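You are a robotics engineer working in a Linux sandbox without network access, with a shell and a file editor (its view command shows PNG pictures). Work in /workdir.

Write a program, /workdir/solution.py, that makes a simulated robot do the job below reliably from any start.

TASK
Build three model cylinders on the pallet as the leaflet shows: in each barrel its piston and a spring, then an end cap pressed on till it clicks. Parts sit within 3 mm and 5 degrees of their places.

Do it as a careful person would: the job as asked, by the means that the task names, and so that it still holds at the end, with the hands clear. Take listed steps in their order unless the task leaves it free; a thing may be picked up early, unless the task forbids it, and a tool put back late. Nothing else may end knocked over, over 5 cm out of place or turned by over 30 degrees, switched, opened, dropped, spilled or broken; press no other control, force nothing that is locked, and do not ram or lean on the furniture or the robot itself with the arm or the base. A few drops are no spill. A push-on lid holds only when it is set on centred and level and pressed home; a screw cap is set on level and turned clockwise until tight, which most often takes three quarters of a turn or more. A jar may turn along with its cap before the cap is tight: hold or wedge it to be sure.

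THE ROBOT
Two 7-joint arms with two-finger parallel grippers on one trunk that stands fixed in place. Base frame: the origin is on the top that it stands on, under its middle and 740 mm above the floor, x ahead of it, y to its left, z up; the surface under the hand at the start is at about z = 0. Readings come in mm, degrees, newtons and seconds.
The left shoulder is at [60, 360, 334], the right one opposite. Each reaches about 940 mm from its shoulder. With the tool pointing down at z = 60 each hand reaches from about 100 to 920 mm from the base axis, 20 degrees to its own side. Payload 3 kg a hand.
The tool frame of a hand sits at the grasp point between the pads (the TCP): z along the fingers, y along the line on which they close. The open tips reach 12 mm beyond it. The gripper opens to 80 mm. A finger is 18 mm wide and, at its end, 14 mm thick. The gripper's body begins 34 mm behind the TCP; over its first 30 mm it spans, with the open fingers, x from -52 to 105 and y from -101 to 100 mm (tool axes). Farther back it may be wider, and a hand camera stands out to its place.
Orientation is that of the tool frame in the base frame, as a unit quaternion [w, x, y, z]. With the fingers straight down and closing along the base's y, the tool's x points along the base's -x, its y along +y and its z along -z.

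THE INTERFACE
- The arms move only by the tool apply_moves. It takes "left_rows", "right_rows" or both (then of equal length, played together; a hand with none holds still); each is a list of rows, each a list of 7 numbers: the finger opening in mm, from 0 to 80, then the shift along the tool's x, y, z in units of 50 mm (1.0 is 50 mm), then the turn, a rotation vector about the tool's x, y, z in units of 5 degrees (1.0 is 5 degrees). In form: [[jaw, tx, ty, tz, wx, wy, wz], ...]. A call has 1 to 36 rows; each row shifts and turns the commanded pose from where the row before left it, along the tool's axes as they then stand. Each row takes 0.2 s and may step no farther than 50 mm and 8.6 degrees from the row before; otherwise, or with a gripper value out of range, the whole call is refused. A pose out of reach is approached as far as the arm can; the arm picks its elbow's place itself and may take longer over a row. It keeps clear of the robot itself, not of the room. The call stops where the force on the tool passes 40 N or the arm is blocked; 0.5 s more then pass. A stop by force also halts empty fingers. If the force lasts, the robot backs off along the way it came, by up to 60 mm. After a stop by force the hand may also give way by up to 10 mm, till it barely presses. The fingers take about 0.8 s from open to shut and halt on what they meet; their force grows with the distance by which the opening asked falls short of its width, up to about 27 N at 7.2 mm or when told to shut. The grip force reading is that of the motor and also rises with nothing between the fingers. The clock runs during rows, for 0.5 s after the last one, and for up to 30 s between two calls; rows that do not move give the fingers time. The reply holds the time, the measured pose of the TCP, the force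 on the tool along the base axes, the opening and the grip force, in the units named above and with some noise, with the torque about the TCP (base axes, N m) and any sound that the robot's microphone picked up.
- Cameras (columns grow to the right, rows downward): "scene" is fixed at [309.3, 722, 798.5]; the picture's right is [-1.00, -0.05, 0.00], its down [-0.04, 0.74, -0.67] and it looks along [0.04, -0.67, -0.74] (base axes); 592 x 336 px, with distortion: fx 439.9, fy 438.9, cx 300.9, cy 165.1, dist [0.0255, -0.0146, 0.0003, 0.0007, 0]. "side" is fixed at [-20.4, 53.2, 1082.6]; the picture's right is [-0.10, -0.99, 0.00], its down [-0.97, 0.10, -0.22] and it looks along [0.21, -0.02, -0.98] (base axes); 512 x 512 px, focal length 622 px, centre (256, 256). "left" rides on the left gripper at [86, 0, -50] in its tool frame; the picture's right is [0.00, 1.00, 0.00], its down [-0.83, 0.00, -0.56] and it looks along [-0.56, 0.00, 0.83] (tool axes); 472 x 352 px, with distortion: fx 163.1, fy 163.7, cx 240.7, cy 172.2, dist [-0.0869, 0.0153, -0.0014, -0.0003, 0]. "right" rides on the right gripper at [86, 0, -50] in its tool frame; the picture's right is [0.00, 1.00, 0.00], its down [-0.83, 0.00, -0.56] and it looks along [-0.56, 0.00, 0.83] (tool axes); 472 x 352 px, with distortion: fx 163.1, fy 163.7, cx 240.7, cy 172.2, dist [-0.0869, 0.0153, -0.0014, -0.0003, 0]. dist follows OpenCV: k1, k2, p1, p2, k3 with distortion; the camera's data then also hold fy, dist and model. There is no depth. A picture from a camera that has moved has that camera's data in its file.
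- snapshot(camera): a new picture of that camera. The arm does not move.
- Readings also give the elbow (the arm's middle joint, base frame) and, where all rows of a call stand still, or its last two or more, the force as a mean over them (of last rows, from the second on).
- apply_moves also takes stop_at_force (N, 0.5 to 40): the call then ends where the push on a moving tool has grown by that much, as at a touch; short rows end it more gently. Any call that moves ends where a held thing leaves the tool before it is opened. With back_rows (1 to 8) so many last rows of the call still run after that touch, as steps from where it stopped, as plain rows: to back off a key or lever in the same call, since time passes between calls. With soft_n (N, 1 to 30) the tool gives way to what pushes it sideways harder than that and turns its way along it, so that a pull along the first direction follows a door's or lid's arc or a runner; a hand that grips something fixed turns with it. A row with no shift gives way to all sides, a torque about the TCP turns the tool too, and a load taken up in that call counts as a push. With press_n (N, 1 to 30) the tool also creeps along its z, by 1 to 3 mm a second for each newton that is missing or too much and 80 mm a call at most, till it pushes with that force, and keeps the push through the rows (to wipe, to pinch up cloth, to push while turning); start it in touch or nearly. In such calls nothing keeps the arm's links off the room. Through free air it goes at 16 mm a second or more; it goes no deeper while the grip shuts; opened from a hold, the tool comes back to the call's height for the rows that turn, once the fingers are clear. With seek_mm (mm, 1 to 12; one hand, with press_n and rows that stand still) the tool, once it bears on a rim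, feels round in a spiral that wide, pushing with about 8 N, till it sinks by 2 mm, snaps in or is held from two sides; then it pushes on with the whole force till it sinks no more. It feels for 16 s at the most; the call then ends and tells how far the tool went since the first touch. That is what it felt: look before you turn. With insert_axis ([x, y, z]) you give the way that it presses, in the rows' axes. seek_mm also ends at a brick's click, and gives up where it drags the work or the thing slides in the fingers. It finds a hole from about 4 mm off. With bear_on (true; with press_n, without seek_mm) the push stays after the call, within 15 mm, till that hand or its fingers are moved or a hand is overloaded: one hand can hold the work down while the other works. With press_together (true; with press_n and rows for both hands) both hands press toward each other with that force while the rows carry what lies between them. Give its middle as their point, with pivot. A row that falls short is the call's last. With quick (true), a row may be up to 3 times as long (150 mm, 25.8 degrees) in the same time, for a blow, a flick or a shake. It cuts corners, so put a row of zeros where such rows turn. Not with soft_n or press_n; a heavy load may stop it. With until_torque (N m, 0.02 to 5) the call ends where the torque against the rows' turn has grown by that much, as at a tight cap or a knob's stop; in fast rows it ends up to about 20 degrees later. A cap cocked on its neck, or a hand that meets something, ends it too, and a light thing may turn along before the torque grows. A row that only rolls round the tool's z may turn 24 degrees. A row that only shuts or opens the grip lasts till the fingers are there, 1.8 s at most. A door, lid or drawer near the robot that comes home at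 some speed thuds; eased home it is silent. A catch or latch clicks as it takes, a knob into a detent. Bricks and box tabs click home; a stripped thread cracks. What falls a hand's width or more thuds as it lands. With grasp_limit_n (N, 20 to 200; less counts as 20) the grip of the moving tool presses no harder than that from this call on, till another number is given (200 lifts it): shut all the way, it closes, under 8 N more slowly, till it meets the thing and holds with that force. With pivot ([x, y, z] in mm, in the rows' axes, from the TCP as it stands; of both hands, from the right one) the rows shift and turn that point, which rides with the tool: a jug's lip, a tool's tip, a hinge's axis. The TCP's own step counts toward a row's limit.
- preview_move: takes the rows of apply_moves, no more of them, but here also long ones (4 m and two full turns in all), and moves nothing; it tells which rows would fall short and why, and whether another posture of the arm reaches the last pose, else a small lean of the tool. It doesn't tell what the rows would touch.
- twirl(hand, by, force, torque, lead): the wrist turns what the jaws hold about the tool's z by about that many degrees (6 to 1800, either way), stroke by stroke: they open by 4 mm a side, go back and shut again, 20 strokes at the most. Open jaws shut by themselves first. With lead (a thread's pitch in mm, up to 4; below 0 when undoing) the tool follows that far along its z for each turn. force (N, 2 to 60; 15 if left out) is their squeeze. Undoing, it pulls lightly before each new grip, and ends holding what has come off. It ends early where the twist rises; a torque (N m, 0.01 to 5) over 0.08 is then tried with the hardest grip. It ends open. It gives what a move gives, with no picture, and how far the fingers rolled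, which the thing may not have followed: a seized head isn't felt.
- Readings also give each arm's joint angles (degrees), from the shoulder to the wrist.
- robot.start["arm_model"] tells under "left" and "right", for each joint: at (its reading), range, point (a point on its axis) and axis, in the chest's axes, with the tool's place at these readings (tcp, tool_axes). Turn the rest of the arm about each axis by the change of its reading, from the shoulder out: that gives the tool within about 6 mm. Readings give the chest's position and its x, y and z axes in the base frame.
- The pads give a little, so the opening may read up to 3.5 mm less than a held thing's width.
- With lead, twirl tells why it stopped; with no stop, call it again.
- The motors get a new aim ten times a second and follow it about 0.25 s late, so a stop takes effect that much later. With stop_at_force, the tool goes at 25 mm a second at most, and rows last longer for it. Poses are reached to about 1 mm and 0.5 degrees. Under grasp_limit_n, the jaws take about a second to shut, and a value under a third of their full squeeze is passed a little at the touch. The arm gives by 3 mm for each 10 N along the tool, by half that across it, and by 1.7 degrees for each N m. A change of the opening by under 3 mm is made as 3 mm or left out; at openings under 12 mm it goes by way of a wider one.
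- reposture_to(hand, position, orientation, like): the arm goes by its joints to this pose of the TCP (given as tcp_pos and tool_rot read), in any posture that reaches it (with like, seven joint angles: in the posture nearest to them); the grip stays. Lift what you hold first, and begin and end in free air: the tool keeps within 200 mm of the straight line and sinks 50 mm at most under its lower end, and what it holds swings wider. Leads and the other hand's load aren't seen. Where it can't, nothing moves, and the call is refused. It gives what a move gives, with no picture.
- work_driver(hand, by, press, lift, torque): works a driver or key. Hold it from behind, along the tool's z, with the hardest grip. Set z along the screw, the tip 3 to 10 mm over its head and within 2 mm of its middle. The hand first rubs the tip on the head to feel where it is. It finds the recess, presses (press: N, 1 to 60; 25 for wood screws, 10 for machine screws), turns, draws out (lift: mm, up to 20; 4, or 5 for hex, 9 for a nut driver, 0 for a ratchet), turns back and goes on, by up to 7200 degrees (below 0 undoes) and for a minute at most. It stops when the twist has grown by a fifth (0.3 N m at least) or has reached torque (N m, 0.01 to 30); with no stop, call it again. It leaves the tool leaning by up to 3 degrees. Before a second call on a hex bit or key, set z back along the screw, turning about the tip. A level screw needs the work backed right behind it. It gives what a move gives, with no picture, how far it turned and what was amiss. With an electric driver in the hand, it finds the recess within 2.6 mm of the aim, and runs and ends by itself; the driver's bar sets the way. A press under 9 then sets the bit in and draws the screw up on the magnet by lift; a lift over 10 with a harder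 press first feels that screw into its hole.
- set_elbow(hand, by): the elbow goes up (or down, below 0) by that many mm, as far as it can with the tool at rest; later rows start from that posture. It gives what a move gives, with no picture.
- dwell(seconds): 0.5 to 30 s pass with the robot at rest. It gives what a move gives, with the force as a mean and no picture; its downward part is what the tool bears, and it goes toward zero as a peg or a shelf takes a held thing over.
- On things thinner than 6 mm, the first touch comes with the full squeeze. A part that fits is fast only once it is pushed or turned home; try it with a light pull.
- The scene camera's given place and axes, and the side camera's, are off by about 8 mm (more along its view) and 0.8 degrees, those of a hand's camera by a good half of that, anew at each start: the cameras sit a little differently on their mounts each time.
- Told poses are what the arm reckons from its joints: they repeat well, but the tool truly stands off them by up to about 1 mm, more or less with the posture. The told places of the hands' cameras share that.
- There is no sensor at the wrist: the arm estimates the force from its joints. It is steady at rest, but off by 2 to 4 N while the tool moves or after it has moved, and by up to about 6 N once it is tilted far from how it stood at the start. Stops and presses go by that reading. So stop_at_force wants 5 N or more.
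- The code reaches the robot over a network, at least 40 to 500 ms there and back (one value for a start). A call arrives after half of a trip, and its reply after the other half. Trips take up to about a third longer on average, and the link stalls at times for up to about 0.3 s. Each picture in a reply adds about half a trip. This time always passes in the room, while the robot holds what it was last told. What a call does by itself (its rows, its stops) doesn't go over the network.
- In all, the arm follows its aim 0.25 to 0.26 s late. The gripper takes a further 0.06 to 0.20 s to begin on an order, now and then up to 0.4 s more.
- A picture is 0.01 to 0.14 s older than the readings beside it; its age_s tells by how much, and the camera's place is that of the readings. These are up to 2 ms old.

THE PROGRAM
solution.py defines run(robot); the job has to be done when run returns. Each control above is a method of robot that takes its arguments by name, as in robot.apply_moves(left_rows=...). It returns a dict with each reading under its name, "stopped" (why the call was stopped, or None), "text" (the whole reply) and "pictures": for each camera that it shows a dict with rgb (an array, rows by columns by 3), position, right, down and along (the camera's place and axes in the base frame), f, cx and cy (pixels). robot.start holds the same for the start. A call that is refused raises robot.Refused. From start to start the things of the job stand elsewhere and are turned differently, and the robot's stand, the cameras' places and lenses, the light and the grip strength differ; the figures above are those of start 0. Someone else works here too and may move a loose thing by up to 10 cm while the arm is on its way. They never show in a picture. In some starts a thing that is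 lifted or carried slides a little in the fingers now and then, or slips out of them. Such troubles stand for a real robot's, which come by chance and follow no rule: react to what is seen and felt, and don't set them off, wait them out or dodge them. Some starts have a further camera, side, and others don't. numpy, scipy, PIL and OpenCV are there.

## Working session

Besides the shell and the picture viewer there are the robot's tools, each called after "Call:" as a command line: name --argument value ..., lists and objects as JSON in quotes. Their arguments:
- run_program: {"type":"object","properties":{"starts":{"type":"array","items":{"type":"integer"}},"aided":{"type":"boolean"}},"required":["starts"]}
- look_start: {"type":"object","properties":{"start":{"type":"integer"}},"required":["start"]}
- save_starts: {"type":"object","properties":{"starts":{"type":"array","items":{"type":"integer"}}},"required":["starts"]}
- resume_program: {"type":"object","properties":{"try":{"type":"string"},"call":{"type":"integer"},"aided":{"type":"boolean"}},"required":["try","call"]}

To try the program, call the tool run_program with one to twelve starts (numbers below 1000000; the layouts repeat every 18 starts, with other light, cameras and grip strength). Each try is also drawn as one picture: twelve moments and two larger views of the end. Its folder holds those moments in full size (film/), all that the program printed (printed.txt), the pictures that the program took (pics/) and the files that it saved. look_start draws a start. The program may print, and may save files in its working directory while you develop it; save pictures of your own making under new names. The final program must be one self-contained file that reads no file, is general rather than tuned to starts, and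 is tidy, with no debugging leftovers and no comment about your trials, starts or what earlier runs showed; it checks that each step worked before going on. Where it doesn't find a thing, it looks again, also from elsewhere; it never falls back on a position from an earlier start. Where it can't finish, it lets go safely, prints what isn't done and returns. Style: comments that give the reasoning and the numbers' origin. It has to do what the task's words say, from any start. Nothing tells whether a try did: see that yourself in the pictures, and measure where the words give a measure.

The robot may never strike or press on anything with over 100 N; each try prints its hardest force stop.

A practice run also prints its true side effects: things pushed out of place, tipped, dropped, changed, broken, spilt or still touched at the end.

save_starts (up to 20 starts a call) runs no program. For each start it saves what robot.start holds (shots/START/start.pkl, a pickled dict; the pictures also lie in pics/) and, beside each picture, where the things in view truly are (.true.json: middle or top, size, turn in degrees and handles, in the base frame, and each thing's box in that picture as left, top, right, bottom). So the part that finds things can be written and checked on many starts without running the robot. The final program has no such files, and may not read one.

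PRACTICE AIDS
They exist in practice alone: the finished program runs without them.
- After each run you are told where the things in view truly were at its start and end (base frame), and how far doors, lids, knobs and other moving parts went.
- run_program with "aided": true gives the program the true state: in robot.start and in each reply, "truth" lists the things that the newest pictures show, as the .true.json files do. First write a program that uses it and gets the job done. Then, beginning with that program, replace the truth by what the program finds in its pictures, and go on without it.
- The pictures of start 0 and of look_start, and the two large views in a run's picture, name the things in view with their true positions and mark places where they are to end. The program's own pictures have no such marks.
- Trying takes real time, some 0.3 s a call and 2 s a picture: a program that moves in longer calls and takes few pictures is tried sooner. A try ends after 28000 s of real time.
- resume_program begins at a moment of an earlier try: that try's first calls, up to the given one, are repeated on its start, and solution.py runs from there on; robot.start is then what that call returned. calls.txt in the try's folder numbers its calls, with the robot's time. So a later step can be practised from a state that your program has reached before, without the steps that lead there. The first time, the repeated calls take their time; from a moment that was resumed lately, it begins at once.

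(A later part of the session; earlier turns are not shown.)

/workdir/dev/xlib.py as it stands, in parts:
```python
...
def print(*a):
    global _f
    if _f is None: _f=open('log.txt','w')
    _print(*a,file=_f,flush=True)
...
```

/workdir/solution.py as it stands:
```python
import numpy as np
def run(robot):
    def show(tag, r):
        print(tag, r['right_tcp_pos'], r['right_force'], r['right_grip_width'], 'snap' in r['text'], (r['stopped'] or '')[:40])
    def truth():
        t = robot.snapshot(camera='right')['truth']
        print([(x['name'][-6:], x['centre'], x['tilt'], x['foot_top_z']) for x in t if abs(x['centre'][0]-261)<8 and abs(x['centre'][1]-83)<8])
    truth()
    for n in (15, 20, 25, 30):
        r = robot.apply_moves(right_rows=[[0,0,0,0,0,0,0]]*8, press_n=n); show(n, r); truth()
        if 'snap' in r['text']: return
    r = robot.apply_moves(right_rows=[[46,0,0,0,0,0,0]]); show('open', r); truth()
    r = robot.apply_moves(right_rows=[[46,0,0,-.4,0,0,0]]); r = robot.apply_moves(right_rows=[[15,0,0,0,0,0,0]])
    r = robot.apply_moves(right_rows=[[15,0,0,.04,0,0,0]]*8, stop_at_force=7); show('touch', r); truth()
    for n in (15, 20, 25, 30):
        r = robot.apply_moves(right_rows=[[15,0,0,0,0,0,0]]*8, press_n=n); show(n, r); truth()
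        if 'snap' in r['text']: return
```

Call:
resume_program --try "012_start2" --call 494 --aided true

```text
start 2: the program ran to its end; ended at 636 s after 5 calls; force stops 0; side effects: cyl body is still touched; cyl cap is still touched; picture: runs/013_start2/film.png
truly, at the start (base frame, mm): red cylinder barrel middle [423.0, 101.0, 16.0], turned 68.0 degrees; brass rod piston middle [365.0, 263.0, 22.0], turned 39.0 degrees; return spring middle [286.0, 177.0, 9.0], turned 81.0 degrees; black cylinder barrel middle [321.0, -223.0, 16.0], turned -10.0 degrees; nylon rod piston middle [143.0, -246.0, 22.0], turned -101.0 degrees; return spring middle [234.0, 295.0, 9.0], turned -6.0 degrees; silver cylinder barrel middle [254.0, -251.0, 16.0], turned 66.0 degrees; brass rod piston middle [381.0, -122.0, 22.0], turned -153.0 degrees; return spring middle [468.0, -186.0, 9.0], turned -54.0 degrees; cylinder end cap middle [140.0, 196.0, 6.0], turned 149.0 degrees; cylinder end cap middle [174.0, 377.0, 6.0], turned 77.0 degrees; cylinder end cap middle [271.0, -126.0, 6.0], turned -140.0 degrees; leaflet middle [602.0, 85.0, 133.0], turned -102.0 degrees
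truly, at the end (base frame, mm): red cylinder barrel middle [261.0, 84.0, 63.0], turned 43.0 degrees; brass rod piston middle [320.0, -21.0, 73.0], turned 29.0 degrees; return spring middle [286.0, 177.0, 9.0], turned 81.0 degrees; black cylinder barrel middle [261.0, -22.0, 63.0], turned -35.0 degrees; nylon rod piston middle [140.0, -225.0, 22.0], turned -94.0 degrees; return spring middle [320.0, -22.0, 68.0], turned 6.0 degrees; silver cylinder barrel middle [319.0, -22.0, 63.0], turned 72.0 degrees; brass rod piston middle [261.0, 84.0, 73.0], turned -168.0 degrees; return spring middle [260.0, 85.0, 67.0], turned -38.0 degrees; cylinder end cap middle [261.0, 84.0, 82.0], turned 118.0 degrees; cylinder end cap middle [174.0, 377.0, 6.0], turned 77.0 degrees; cylinder end cap middle [271.0, -126.0, 6.0], turned -140.0 degrees; build pallet middle [290.0, 30.0, 30.0], turned -90.0 degrees; leaflet middle [602.0, 85.0, 133.0], turned -102.0 degrees
[('barrel', [261.0, 84.0, 63.0], 0, [47.0, 79.0]), ('piston', [261.0, 84.0, 73.0], 0, [51.0, 95.0]), ('spring', [260.0, 84.0, 67.0], 0, [59.0, 76.0]), ('nd cap', [262.0, 84.0, 84.0], 0, [78.0, 90.0])]
15 [261.4, 85.2, 91.9] [-0.9, -1.8, 16.4] 34.8 False 
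[('barrel', [261.0, 84.0, 63.0], 0, [47.0, 79.0]), ('piston', [261.0, 84.0, 73.0], 0, [51.0, 95.0]), ('spring', [260.0, 84.0, 67.0], 0, [59.0, 76.0]), ('nd cap', [261.0, 85.0, 83.0], 0, [77.0, 90.0])]
20 [261.6, 85.2, 90.9] [-0.9, -3.8, 20.1] 34.8 True 
[('barrel', [261.0, 84.0, 63.0], 0, [47.0, 79.0]), ('piston', [261.0, 84.0, 73.0], 0, [51.0, 95.0]), ('spring', [260.0, 85.0, 67.0], 0, [59.0, 76.0]), ('nd cap', [261.0, 84.0, 82.0], 0, [76.0, 89.0])]
```

```bash
cd /workdir && sed -i '0,/for n in (15, 20, 25, 30):/s//for n in (25,):/' solution.py && grep -n "for n" solution.py
```

```text
9:    for n in (25,):
15:    for n in (15, 20, 25, 30):
```

Call:
resume_program --try "012_start2" --call 494 --aided true

```text
start 2: the program ran to its end; ended at 656 s after 17 calls; force stops 0; side effects: cyl cap is still touched; cyl piston is still touched; picture: runs/014_start2/film.png
truly, at the start (base frame, mm): red cylinder barrel middle [423.0, 101.0, 16.0], turned 68.0 degrees; brass rod piston middle [365.0, 263.0, 22.0], turned 39.0 degrees; return spring middle [286.0, 177.0, 9.0], turned 81.0 degrees; black cylinder barrel middle [321.0, -223.0, 16.0], turned -10.0 degrees; nylon rod piston middle [143.0, -246.0, 22.0], turned -101.0 degrees; return spring middle [234.0, 295.0, 9.0], turned -6.0 degrees; silver cylinder barrel middle [254.0, -251.0, 16.0], turned 66.0 degrees; brass rod piston middle [381.0, -122.0, 22.0], turned -153.0 degrees; return spring middle [468.0, -186.0, 9.0], turned -54.0 degrees; cylinder end cap middle [140.0, 196.0, 6.0], turned 149.0 degrees; cylinder end cap middle [174.0, 377.0, 6.0], turned 77.0 degrees; cylinder end cap middle [271.0, -126.0, 6.0], turned -140.0 degrees; leaflet middle [602.0, 85.0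, 133.0], turned -102.0 degrees
truly, at the end (base frame, mm): red cylinder barrel middle [263.0, 83.0, 63.0], turned 43.0 degrees; brass rod piston middle [320.0, -22.0, 73.0], turned 29.0 degrees; return spring middle [286.0, 177.0, 9.0], turned 81.0 degrees; black cylinder barrel middle [261.0, -22.0, 63.0], turned -36.0 degrees; nylon rod piston middle [140.0, -225.0, 22.0], turned -94.0 degrees; return spring middle [320.0, -23.0, 68.0], turned 6.0 degrees; silver cylinder barrel middle [319.0, -22.0, 63.0], turned 71.0 degrees; brass rod piston middle [264.0, 83.0, 74.0], turned -169.0 degrees; cylinder end cap middle [264.0, 82.0, 84.0], turned 120.0 degrees; cylinder end cap middle [174.0, 377.0, 6.0], turned 77.0 degrees; cylinder end cap middle [271.0, -126.0, 6.0], turned -140.0 degrees; build pallet middle [290.0, 30.0, 30.0], turned -91.0 degrees; leaflet middle [602.0, 85.0, 133.0], turned -102.0 degrees
[('barrel', [261.0, 84.0, 63.0], 0, [47.0, 79.0]), ('piston', [261.0, 84.0, 73.0], 0, [51.0, 95.0]), ('nd cap', [262.0, 84.0, 84.0], 0, [78.0, 90.0])]
25 [261.4, 85.5, 91.1] [-1.4, -5.2, 26.1] 34.8 False 
[('barrel', [261.0, 84.0, 63.0], 0, [47.0, 79.0]), ('piston', [261.0, 84.0, 73.0], 0, [51.0, 95.0]), ('nd cap', [261.0, 85.0, 83.0], 0, [77.0, 89.0])]
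open [261.1, 85.4, 91.6] [-0.9, 1.0, 0.1] 45.8 True 
[('barrel', [261.0, 84.0, 63.0], 0, [47.0, 79.0]), ('piston', [261.0, 84.0, 73.0], 0, [51.0, 95.0]), ('nd cap', [261.0, 85.0, 84.0], 0, [78.0, 90.0])]
touch [260.4, 85.0, 103.0] [-1.4, 0.6, 1.6] 21.1 False stopped in row 3 (right hand): the force
[('barrel', [263.0, 82.0, 65.0], 7, [47.0, 83.0]), ('piston', [264.0, 82.0, 75.0], 4, [52.0, 98.0]), ('nd cap', [265.0, 81.0, 86.0], 7, [77.0, 94.0])]
15 [259.8, 86.3, 102.6] [-4.2, -0.3, 16.5] 21.1 False 
[('barrel', [263.0, 82.0, 64.0], 4, [46.0, 81.0]), ('piston', [263.0, 82.0, 74.0], 3, [52.0, 97.0]), ('nd cap', [264.0, 82.0, 85.0], 5, [77.0, 93.0])]
20 [259.9, 86.3, 102.6] [-5.6, 0.4, 19.6] 21.1 False 
[('barrel', [263.0, 82.0, 64.0], 4, [46.0, 81.0]), ('piston', [264.0, 82.0, 74.0], 3, [52.0, 97.0]), ('nd cap', [265.0, 82.0, 85.0], 5, [77.0, 93.0])]
25 [259.6, 86.8, 102.3] [-6.4, -0.4, 25.1] 20.9 False 
[('barrel', [263.0, 83.0, 64.0], 4, [46.0, 81.0]), ('piston', [264.0, 83.0, 74.0], 2, [51.0, 96.0]), ('nd cap', [264.0, 82.0, 84.0], 4, [77.0, 92.0])]
30 [259.5, 86.8, 102.2] [-6.6, 0.5, 30.2] 20.9 False 
[('barrel', [263.0, 83.0, 63.0], 3, [46.0, 81.0]), ('piston', [264.0, 83.0, 74.0], 2, [51.0, 96.0]), ('nd cap', [264.0, 82.0, 84.0], 4, [77.0, 92.0])]
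```

```bash
cd /workdir && cat > solution.py <<'EOF'
import numpy as np
from scipy.spatial.transform import Rotation
def run(robot):
    def show(tag, r):
        print(tag, r['right_tcp_pos'], r['right_force'], r['right_grip_width'], 'snap' in r['text'], (r['stopped'] or '')[:40])
    def truth():
        t = robot.snapshot(camera='right')['truth']
        print([(x['name'][-6:], x['centre'], x['tilt'], x['foot_top_z']) for x in t if abs(x['centre'][0]-261)<8 and abs(x['centre'][1]-83)<8 and ('cap' in x['name'] or 'barrel' in x['name'])])
    r = robot.start
    R = Rotation.from_quat(np.roll(r['right_tool_rot'], -1)).as_matrix()
    inward = np.array([60, -360, 0]) - np.array(r['right_tcp_pos']); inward[2] = 0; inward /= np.linalg.norm(inward)
    def row(d): return [0, *map(float, R.T @ d / 50), 0, 0, 0]
    for g in (.25, 0, .4):
        for k in range(3):
            r = robot.apply_moves(right_rows=[row((np.array([0,0,-1.]) + g*inward) * (.8 if k == 0 else .4))]*6, stop_at_force=35); show((g, k), r)
        truth()
        r = robot.apply_moves(right_rows=[row(-(np.array([0,0,-1.]) + g*inward) * 1.6)]*6); show('back', r)
    r = robot.apply_moves(right_rows=[[46,0,0,0,0,0,0]]); show('open', r); truth()
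EOF
```

```text
(no output)
```

Call:
resume_program --try "012_start2" --call 494 --aided true

```text
start 2: the program ran to its end; ended at 657 s after 17 calls; force stops 0; side effects: none; picture: runs/015_start2/film.png
truly, at the start (base frame, mm): red cylinder barrel middle [423.0, 101.0, 16.0], turned 68.0 degrees; brass rod piston middle [365.0, 263.0, 22.0], turned 39.0 degrees; return spring middle [286.0, 177.0, 9.0], turned 81.0 degrees; black cylinder barrel middle [321.0, -223.0, 16.0], turned -10.0 degrees; nylon rod piston middle [143.0, -246.0, 22.0], turned -101.0 degrees; return spring middle [234.0, 295.0, 9.0], turned -6.0 degrees; silver cylinder barrel middle [254.0, -251.0, 16.0], turned 66.0 degrees; brass rod piston middle [381.0, -122.0, 22.0], turned -153.0 degrees; return spring middle [468.0, -186.0, 9.0], turned -54.0 degrees; cylinder end cap middle [140.0, 196.0, 6.0], turned 149.0 degrees; cylinder end cap middle [174.0, 377.0, 6.0], turned 77.0 degrees; cylinder end cap middle [271.0, -126.0, 6.0], turned -140.0 degrees; leaflet middle [602.0, 85.0, 133.0], turned -102.0 degrees
truly, at the end (base frame, mm): red cylinder barrel middle [262.0, 83.0, 63.0], turned 43.0 degrees; brass rod piston middle [320.0, -21.0, 73.0], turned 29.0 degrees; return spring middle [286.0, 177.0, 9.0], turned 81.0 degrees; black cylinder barrel middle [261.0, -23.0, 63.0], turned -35.0 degrees; nylon rod piston middle [140.0, -225.0, 22.0], turned -94.0 degrees; return spring middle [320.0, -22.0, 68.0], turned 6.0 degrees; silver cylinder barrel middle [319.0, -22.0, 63.0], turned 72.0 degrees; brass rod piston middle [261.0, 83.0, 73.0], turned -167.0 degrees; cylinder end cap middle [262.0, 83.0, 83.0], turned 118.0 degrees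; cylinder end cap middle [174.0, 377.0, 6.0], turned 77.0 degrees; cylinder end cap middle [271.0, -126.0, 6.0], turned -140.0 degrees; build pallet middle [290.0, 30.0, 30.0], turned -90.0 degrees; leaflet middle [602.0, 85.0, 133.0], turned -102.0 degrees
(0.25, 0) [261.0, 84.3, 92.9] [0.5, 0.7, 11.2] 35.0 False 
(0.25, 1) [260.5, 83.7, 91.7] [1.2, 0.8, 14.5] 34.8 False 
(0.25, 2) [260.6, 83.9, 91.1] [-0.1, -0.7, 19.4] 34.8 False 
[('barrel', [261.0, 84.0, 63.0], 0, [47.0, 79.0]), ('nd cap', [261.0, 84.0, 83.0], 0, [76.0, 89.0])]
back [260.9, 83.5, 93.1] [-0.3, -0.4, 0.1] 34.8 False 
(0, 0) [261.2, 84.7, 91.9] [0.1, -2.1, 8.1] 34.8 False 
(0, 1) [261.0, 84.4, 90.9] [-0.4, -3.8, 15.0] 34.8 True 
(0, 2) [261.0, 84.6, 90.8] [-0.6, -4.5, 19.5] 34.8 False 
[('barrel', [261.0, 84.0, 63.0], 0, [47.0, 79.0]), ('nd cap', [261.0, 84.0, 82.0], 0, [76.0, 89.0])]
back [260.7, 83.5, 92.8] [0.2, 0.2, -2.0] 34.8 False 
(0.4, 0) [260.2, 83.2, 91.1] [0.2, 2.0, 5.5] 34.8 False 
(0.4, 1) [260.2, 83.0, 91.0] [-0.3, 2.5, 13.1] 34.8 False 
(0.4, 2) [260.1, 82.6, 90.7] [1.3, 3.6, 18.2] 34.8 False 
[('barrel', [260.0, 82.0, 63.0], 0, [47.0, 79.0]), ('nd cap', [260.0, 82.0, 83.0], 0, [76.0, 89.0])]
back [261.4, 83.4, 92.9] [-1.1, -0.1, -0.7] 34.8 False 
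open [261.4, 83.5, 93.0] [-1.1, -0.2, 0.2] 45.8 False 
[('barrel', [262.0, 83.0, 63.0], 0, [47.0, 79.0]), ('nd cap', [262.0, 83.0, 83.0], 0, [77.0, 89.0])]
```

```bash
cd /workdir && cat > solution.py <<'EOF'
import numpy as np
from scipy.spatial.transform import Rotation
def run(robot):
    def show(tag, r):
        print(tag, r['right_tcp_pos'], r['right_force'], r['right_grip_width'], 'snap' in r['text'], (r['stopped'] or '')[:40])
    def truth():
        t = robot.snapshot(camera='right')['truth']
        print([(x['name'][-6:], x['centre'], x['tilt'], x['foot_top_z']) for x in t if abs(x['centre'][0]-261)<8 and abs(x['centre'][1]-83)<8 and ('cap' in x['name'] or 'barrel' in x['name'])])
    r = robot.start
    R = Rotation.from_quat(np.roll(r['right_tool_rot'], -1)).as_matrix()
    inward = np.array([60, -360, 0]) - np.array(r['right_tcp_pos']); inward[2] = 0; inward /= np.linalg.norm(inward)
    def row(d, j=0): return [j, *map(float, R.T @ d / 50), 0, 0, 0]
    Z = np.array([0,0,1.])
    r = robot.apply_moves(right_rows=[row(0*Z, 44)]); show('open', r); truth()
    r = robot.apply_moves(right_rows=[row(4*Z, 44)]); show('up', r)
    r = robot.apply_moves(right_rows=[row(0*Z, 0)]); show('shut', r); truth()
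    g = .25
    for k in range(6):
        r = robot.apply_moves(right_rows=[row((-Z + g*inward) * .4)]*5, stop_at_force=35); show((g, k), r)
    truth()
    r = robot.apply_moves(right_rows=[row(-(-Z + g*inward) * 1.5)]*6); show('back', r)
    r = robot.apply_moves(right_rows=[[46,0,0,0,0,0,0]]); show('open', r); truth()
EOF
```

```text
(no output)
```

Call:
resume_program --try "012_start2" --call 494 --aided true

```text
start 2: the program ran to its end; ended at 650 s after 15 calls; force stops 0; side effects: none; picture: runs/016_start2/film.png
truly, at the start (base frame, mm): red cylinder barrel middle [423.0, 101.0, 16.0], turned 68.0 degrees; brass rod piston middle [365.0, 263.0, 22.0], turned 39.0 degrees; return spring middle [286.0, 177.0, 9.0], turned 81.0 degrees; black cylinder barrel middle [321.0, -223.0, 16.0], turned -10.0 degrees; nylon rod piston middle [143.0, -246.0, 22.0], turned -101.0 degrees; return spring middle [234.0, 295.0, 9.0], turned -6.0 degrees; silver cylinder barrel middle [254.0, -251.0, 16.0], turned 66.0 degrees; brass rod piston middle [381.0, -122.0, 22.0], turned -153.0 degrees; return spring middle [468.0, -186.0, 9.0], turned -54.0 degrees; cylinder end cap middle [140.0, 196.0, 6.0], turned 149.0 degrees; cylinder end cap middle [174.0, 377.0, 6.0], turned 77.0 degrees; cylinder end cap middle [271.0, -126.0, 6.0], turned -140.0 degrees; leaflet middle [602.0, 85.0, 133.0], turned -102.0 degrees
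truly, at the end (base frame, mm): red cylinder barrel middle [261.0, 84.0, 63.0], turned 43.0 degrees; brass rod piston middle [320.0, -22.0, 73.0], turned 29.0 degrees; return spring middle [286.0, 177.0, 9.0], turned 81.0 degrees; black cylinder barrel middle [261.0, -23.0, 63.0], turned -35.0 degrees; nylon rod piston middle [140.0, -225.0, 22.0], turned -94.0 degrees; return spring middle [320.0, -22.0, 68.0], turned 6.0 degrees; silver cylinder barrel middle [320.0, -22.0, 63.0], turned 72.0 degrees; brass rod piston middle [261.0, 84.0, 73.0], turned -167.0 degrees; cylinder end cap middle [261.0, 84.0, 83.0], turned 117.0 degrees; cylinder end cap middle [174.0, 377.0, 6.0], turned 77.0 degrees; cylinder end cap middle [271.0, -126.0, 6.0], turned -140.0 degrees; build pallet middle [290.0, 30.0, 30.0], turned -90.0 degrees; leaflet middle [602.0, 85.0, 133.0], turned -102.0 degrees
open [261.4, 84.4, 93.2] [-0.8, 0.4, 0.2] 43.9 False 
[('barrel', [261.0, 84.0, 63.0], 0, [47.0, 79.0]), ('nd cap', [262.0, 84.0, 84.0], 0, [78.0, 90.0])]
up [261.2, 84.1, 97.4] [0.2, -0.4, -1.3] 43.9 False 
shut [261.2, 84.2, 97.3] [0.1, -0.4, -1.1] 34.8 False 
[('barrel', [261.0, 84.0, 63.0], 0, [47.0, 79.0]), ('nd cap', [261.0, 84.0, 84.0], 0, [78.0, 90.0])]
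(0.25, 0) [260.7, 84.0, 97.1] [1.1, 0.1, 4.1] 34.8 False 
(0.25, 1) [260.8, 84.3, 96.9] [0.0, -0.5, 9.6] 34.8 False 
(0.25, 2) [260.9, 84.6, 96.8] [-0.1, -1.1, 12.9] 34.8 False 
(0.25, 3) [260.4, 84.0, 94.7] [1.0, -0.4, 15.6] 34.6 True 
(0.25, 4) [260.2, 84.0, 94.7] [1.0, -0.5, 17.6] 34.6 False 
(0.25, 5) [260.2, 84.1, 94.6] [0.6, -2.2, 24.1] 34.6 False 
[('barrel', [260.0, 84.0, 63.0], 0, [47.0, 79.0]), ('nd cap', [260.0, 84.0, 82.0], 0, [76.0, 88.0])]
back [260.5, 84.3, 94.9] [-0.9, -1.0, 2.7] 34.6 False 
open [260.6, 84.3, 93.7] [-0.4, -0.1, -0.7] 46.5 False 
[('barrel', [261.0, 84.0, 63.0], 0, [47.0, 79.0]), ('nd cap', [261.0, 84.0, 83.0], 0, [77.0, 89.0])]
```

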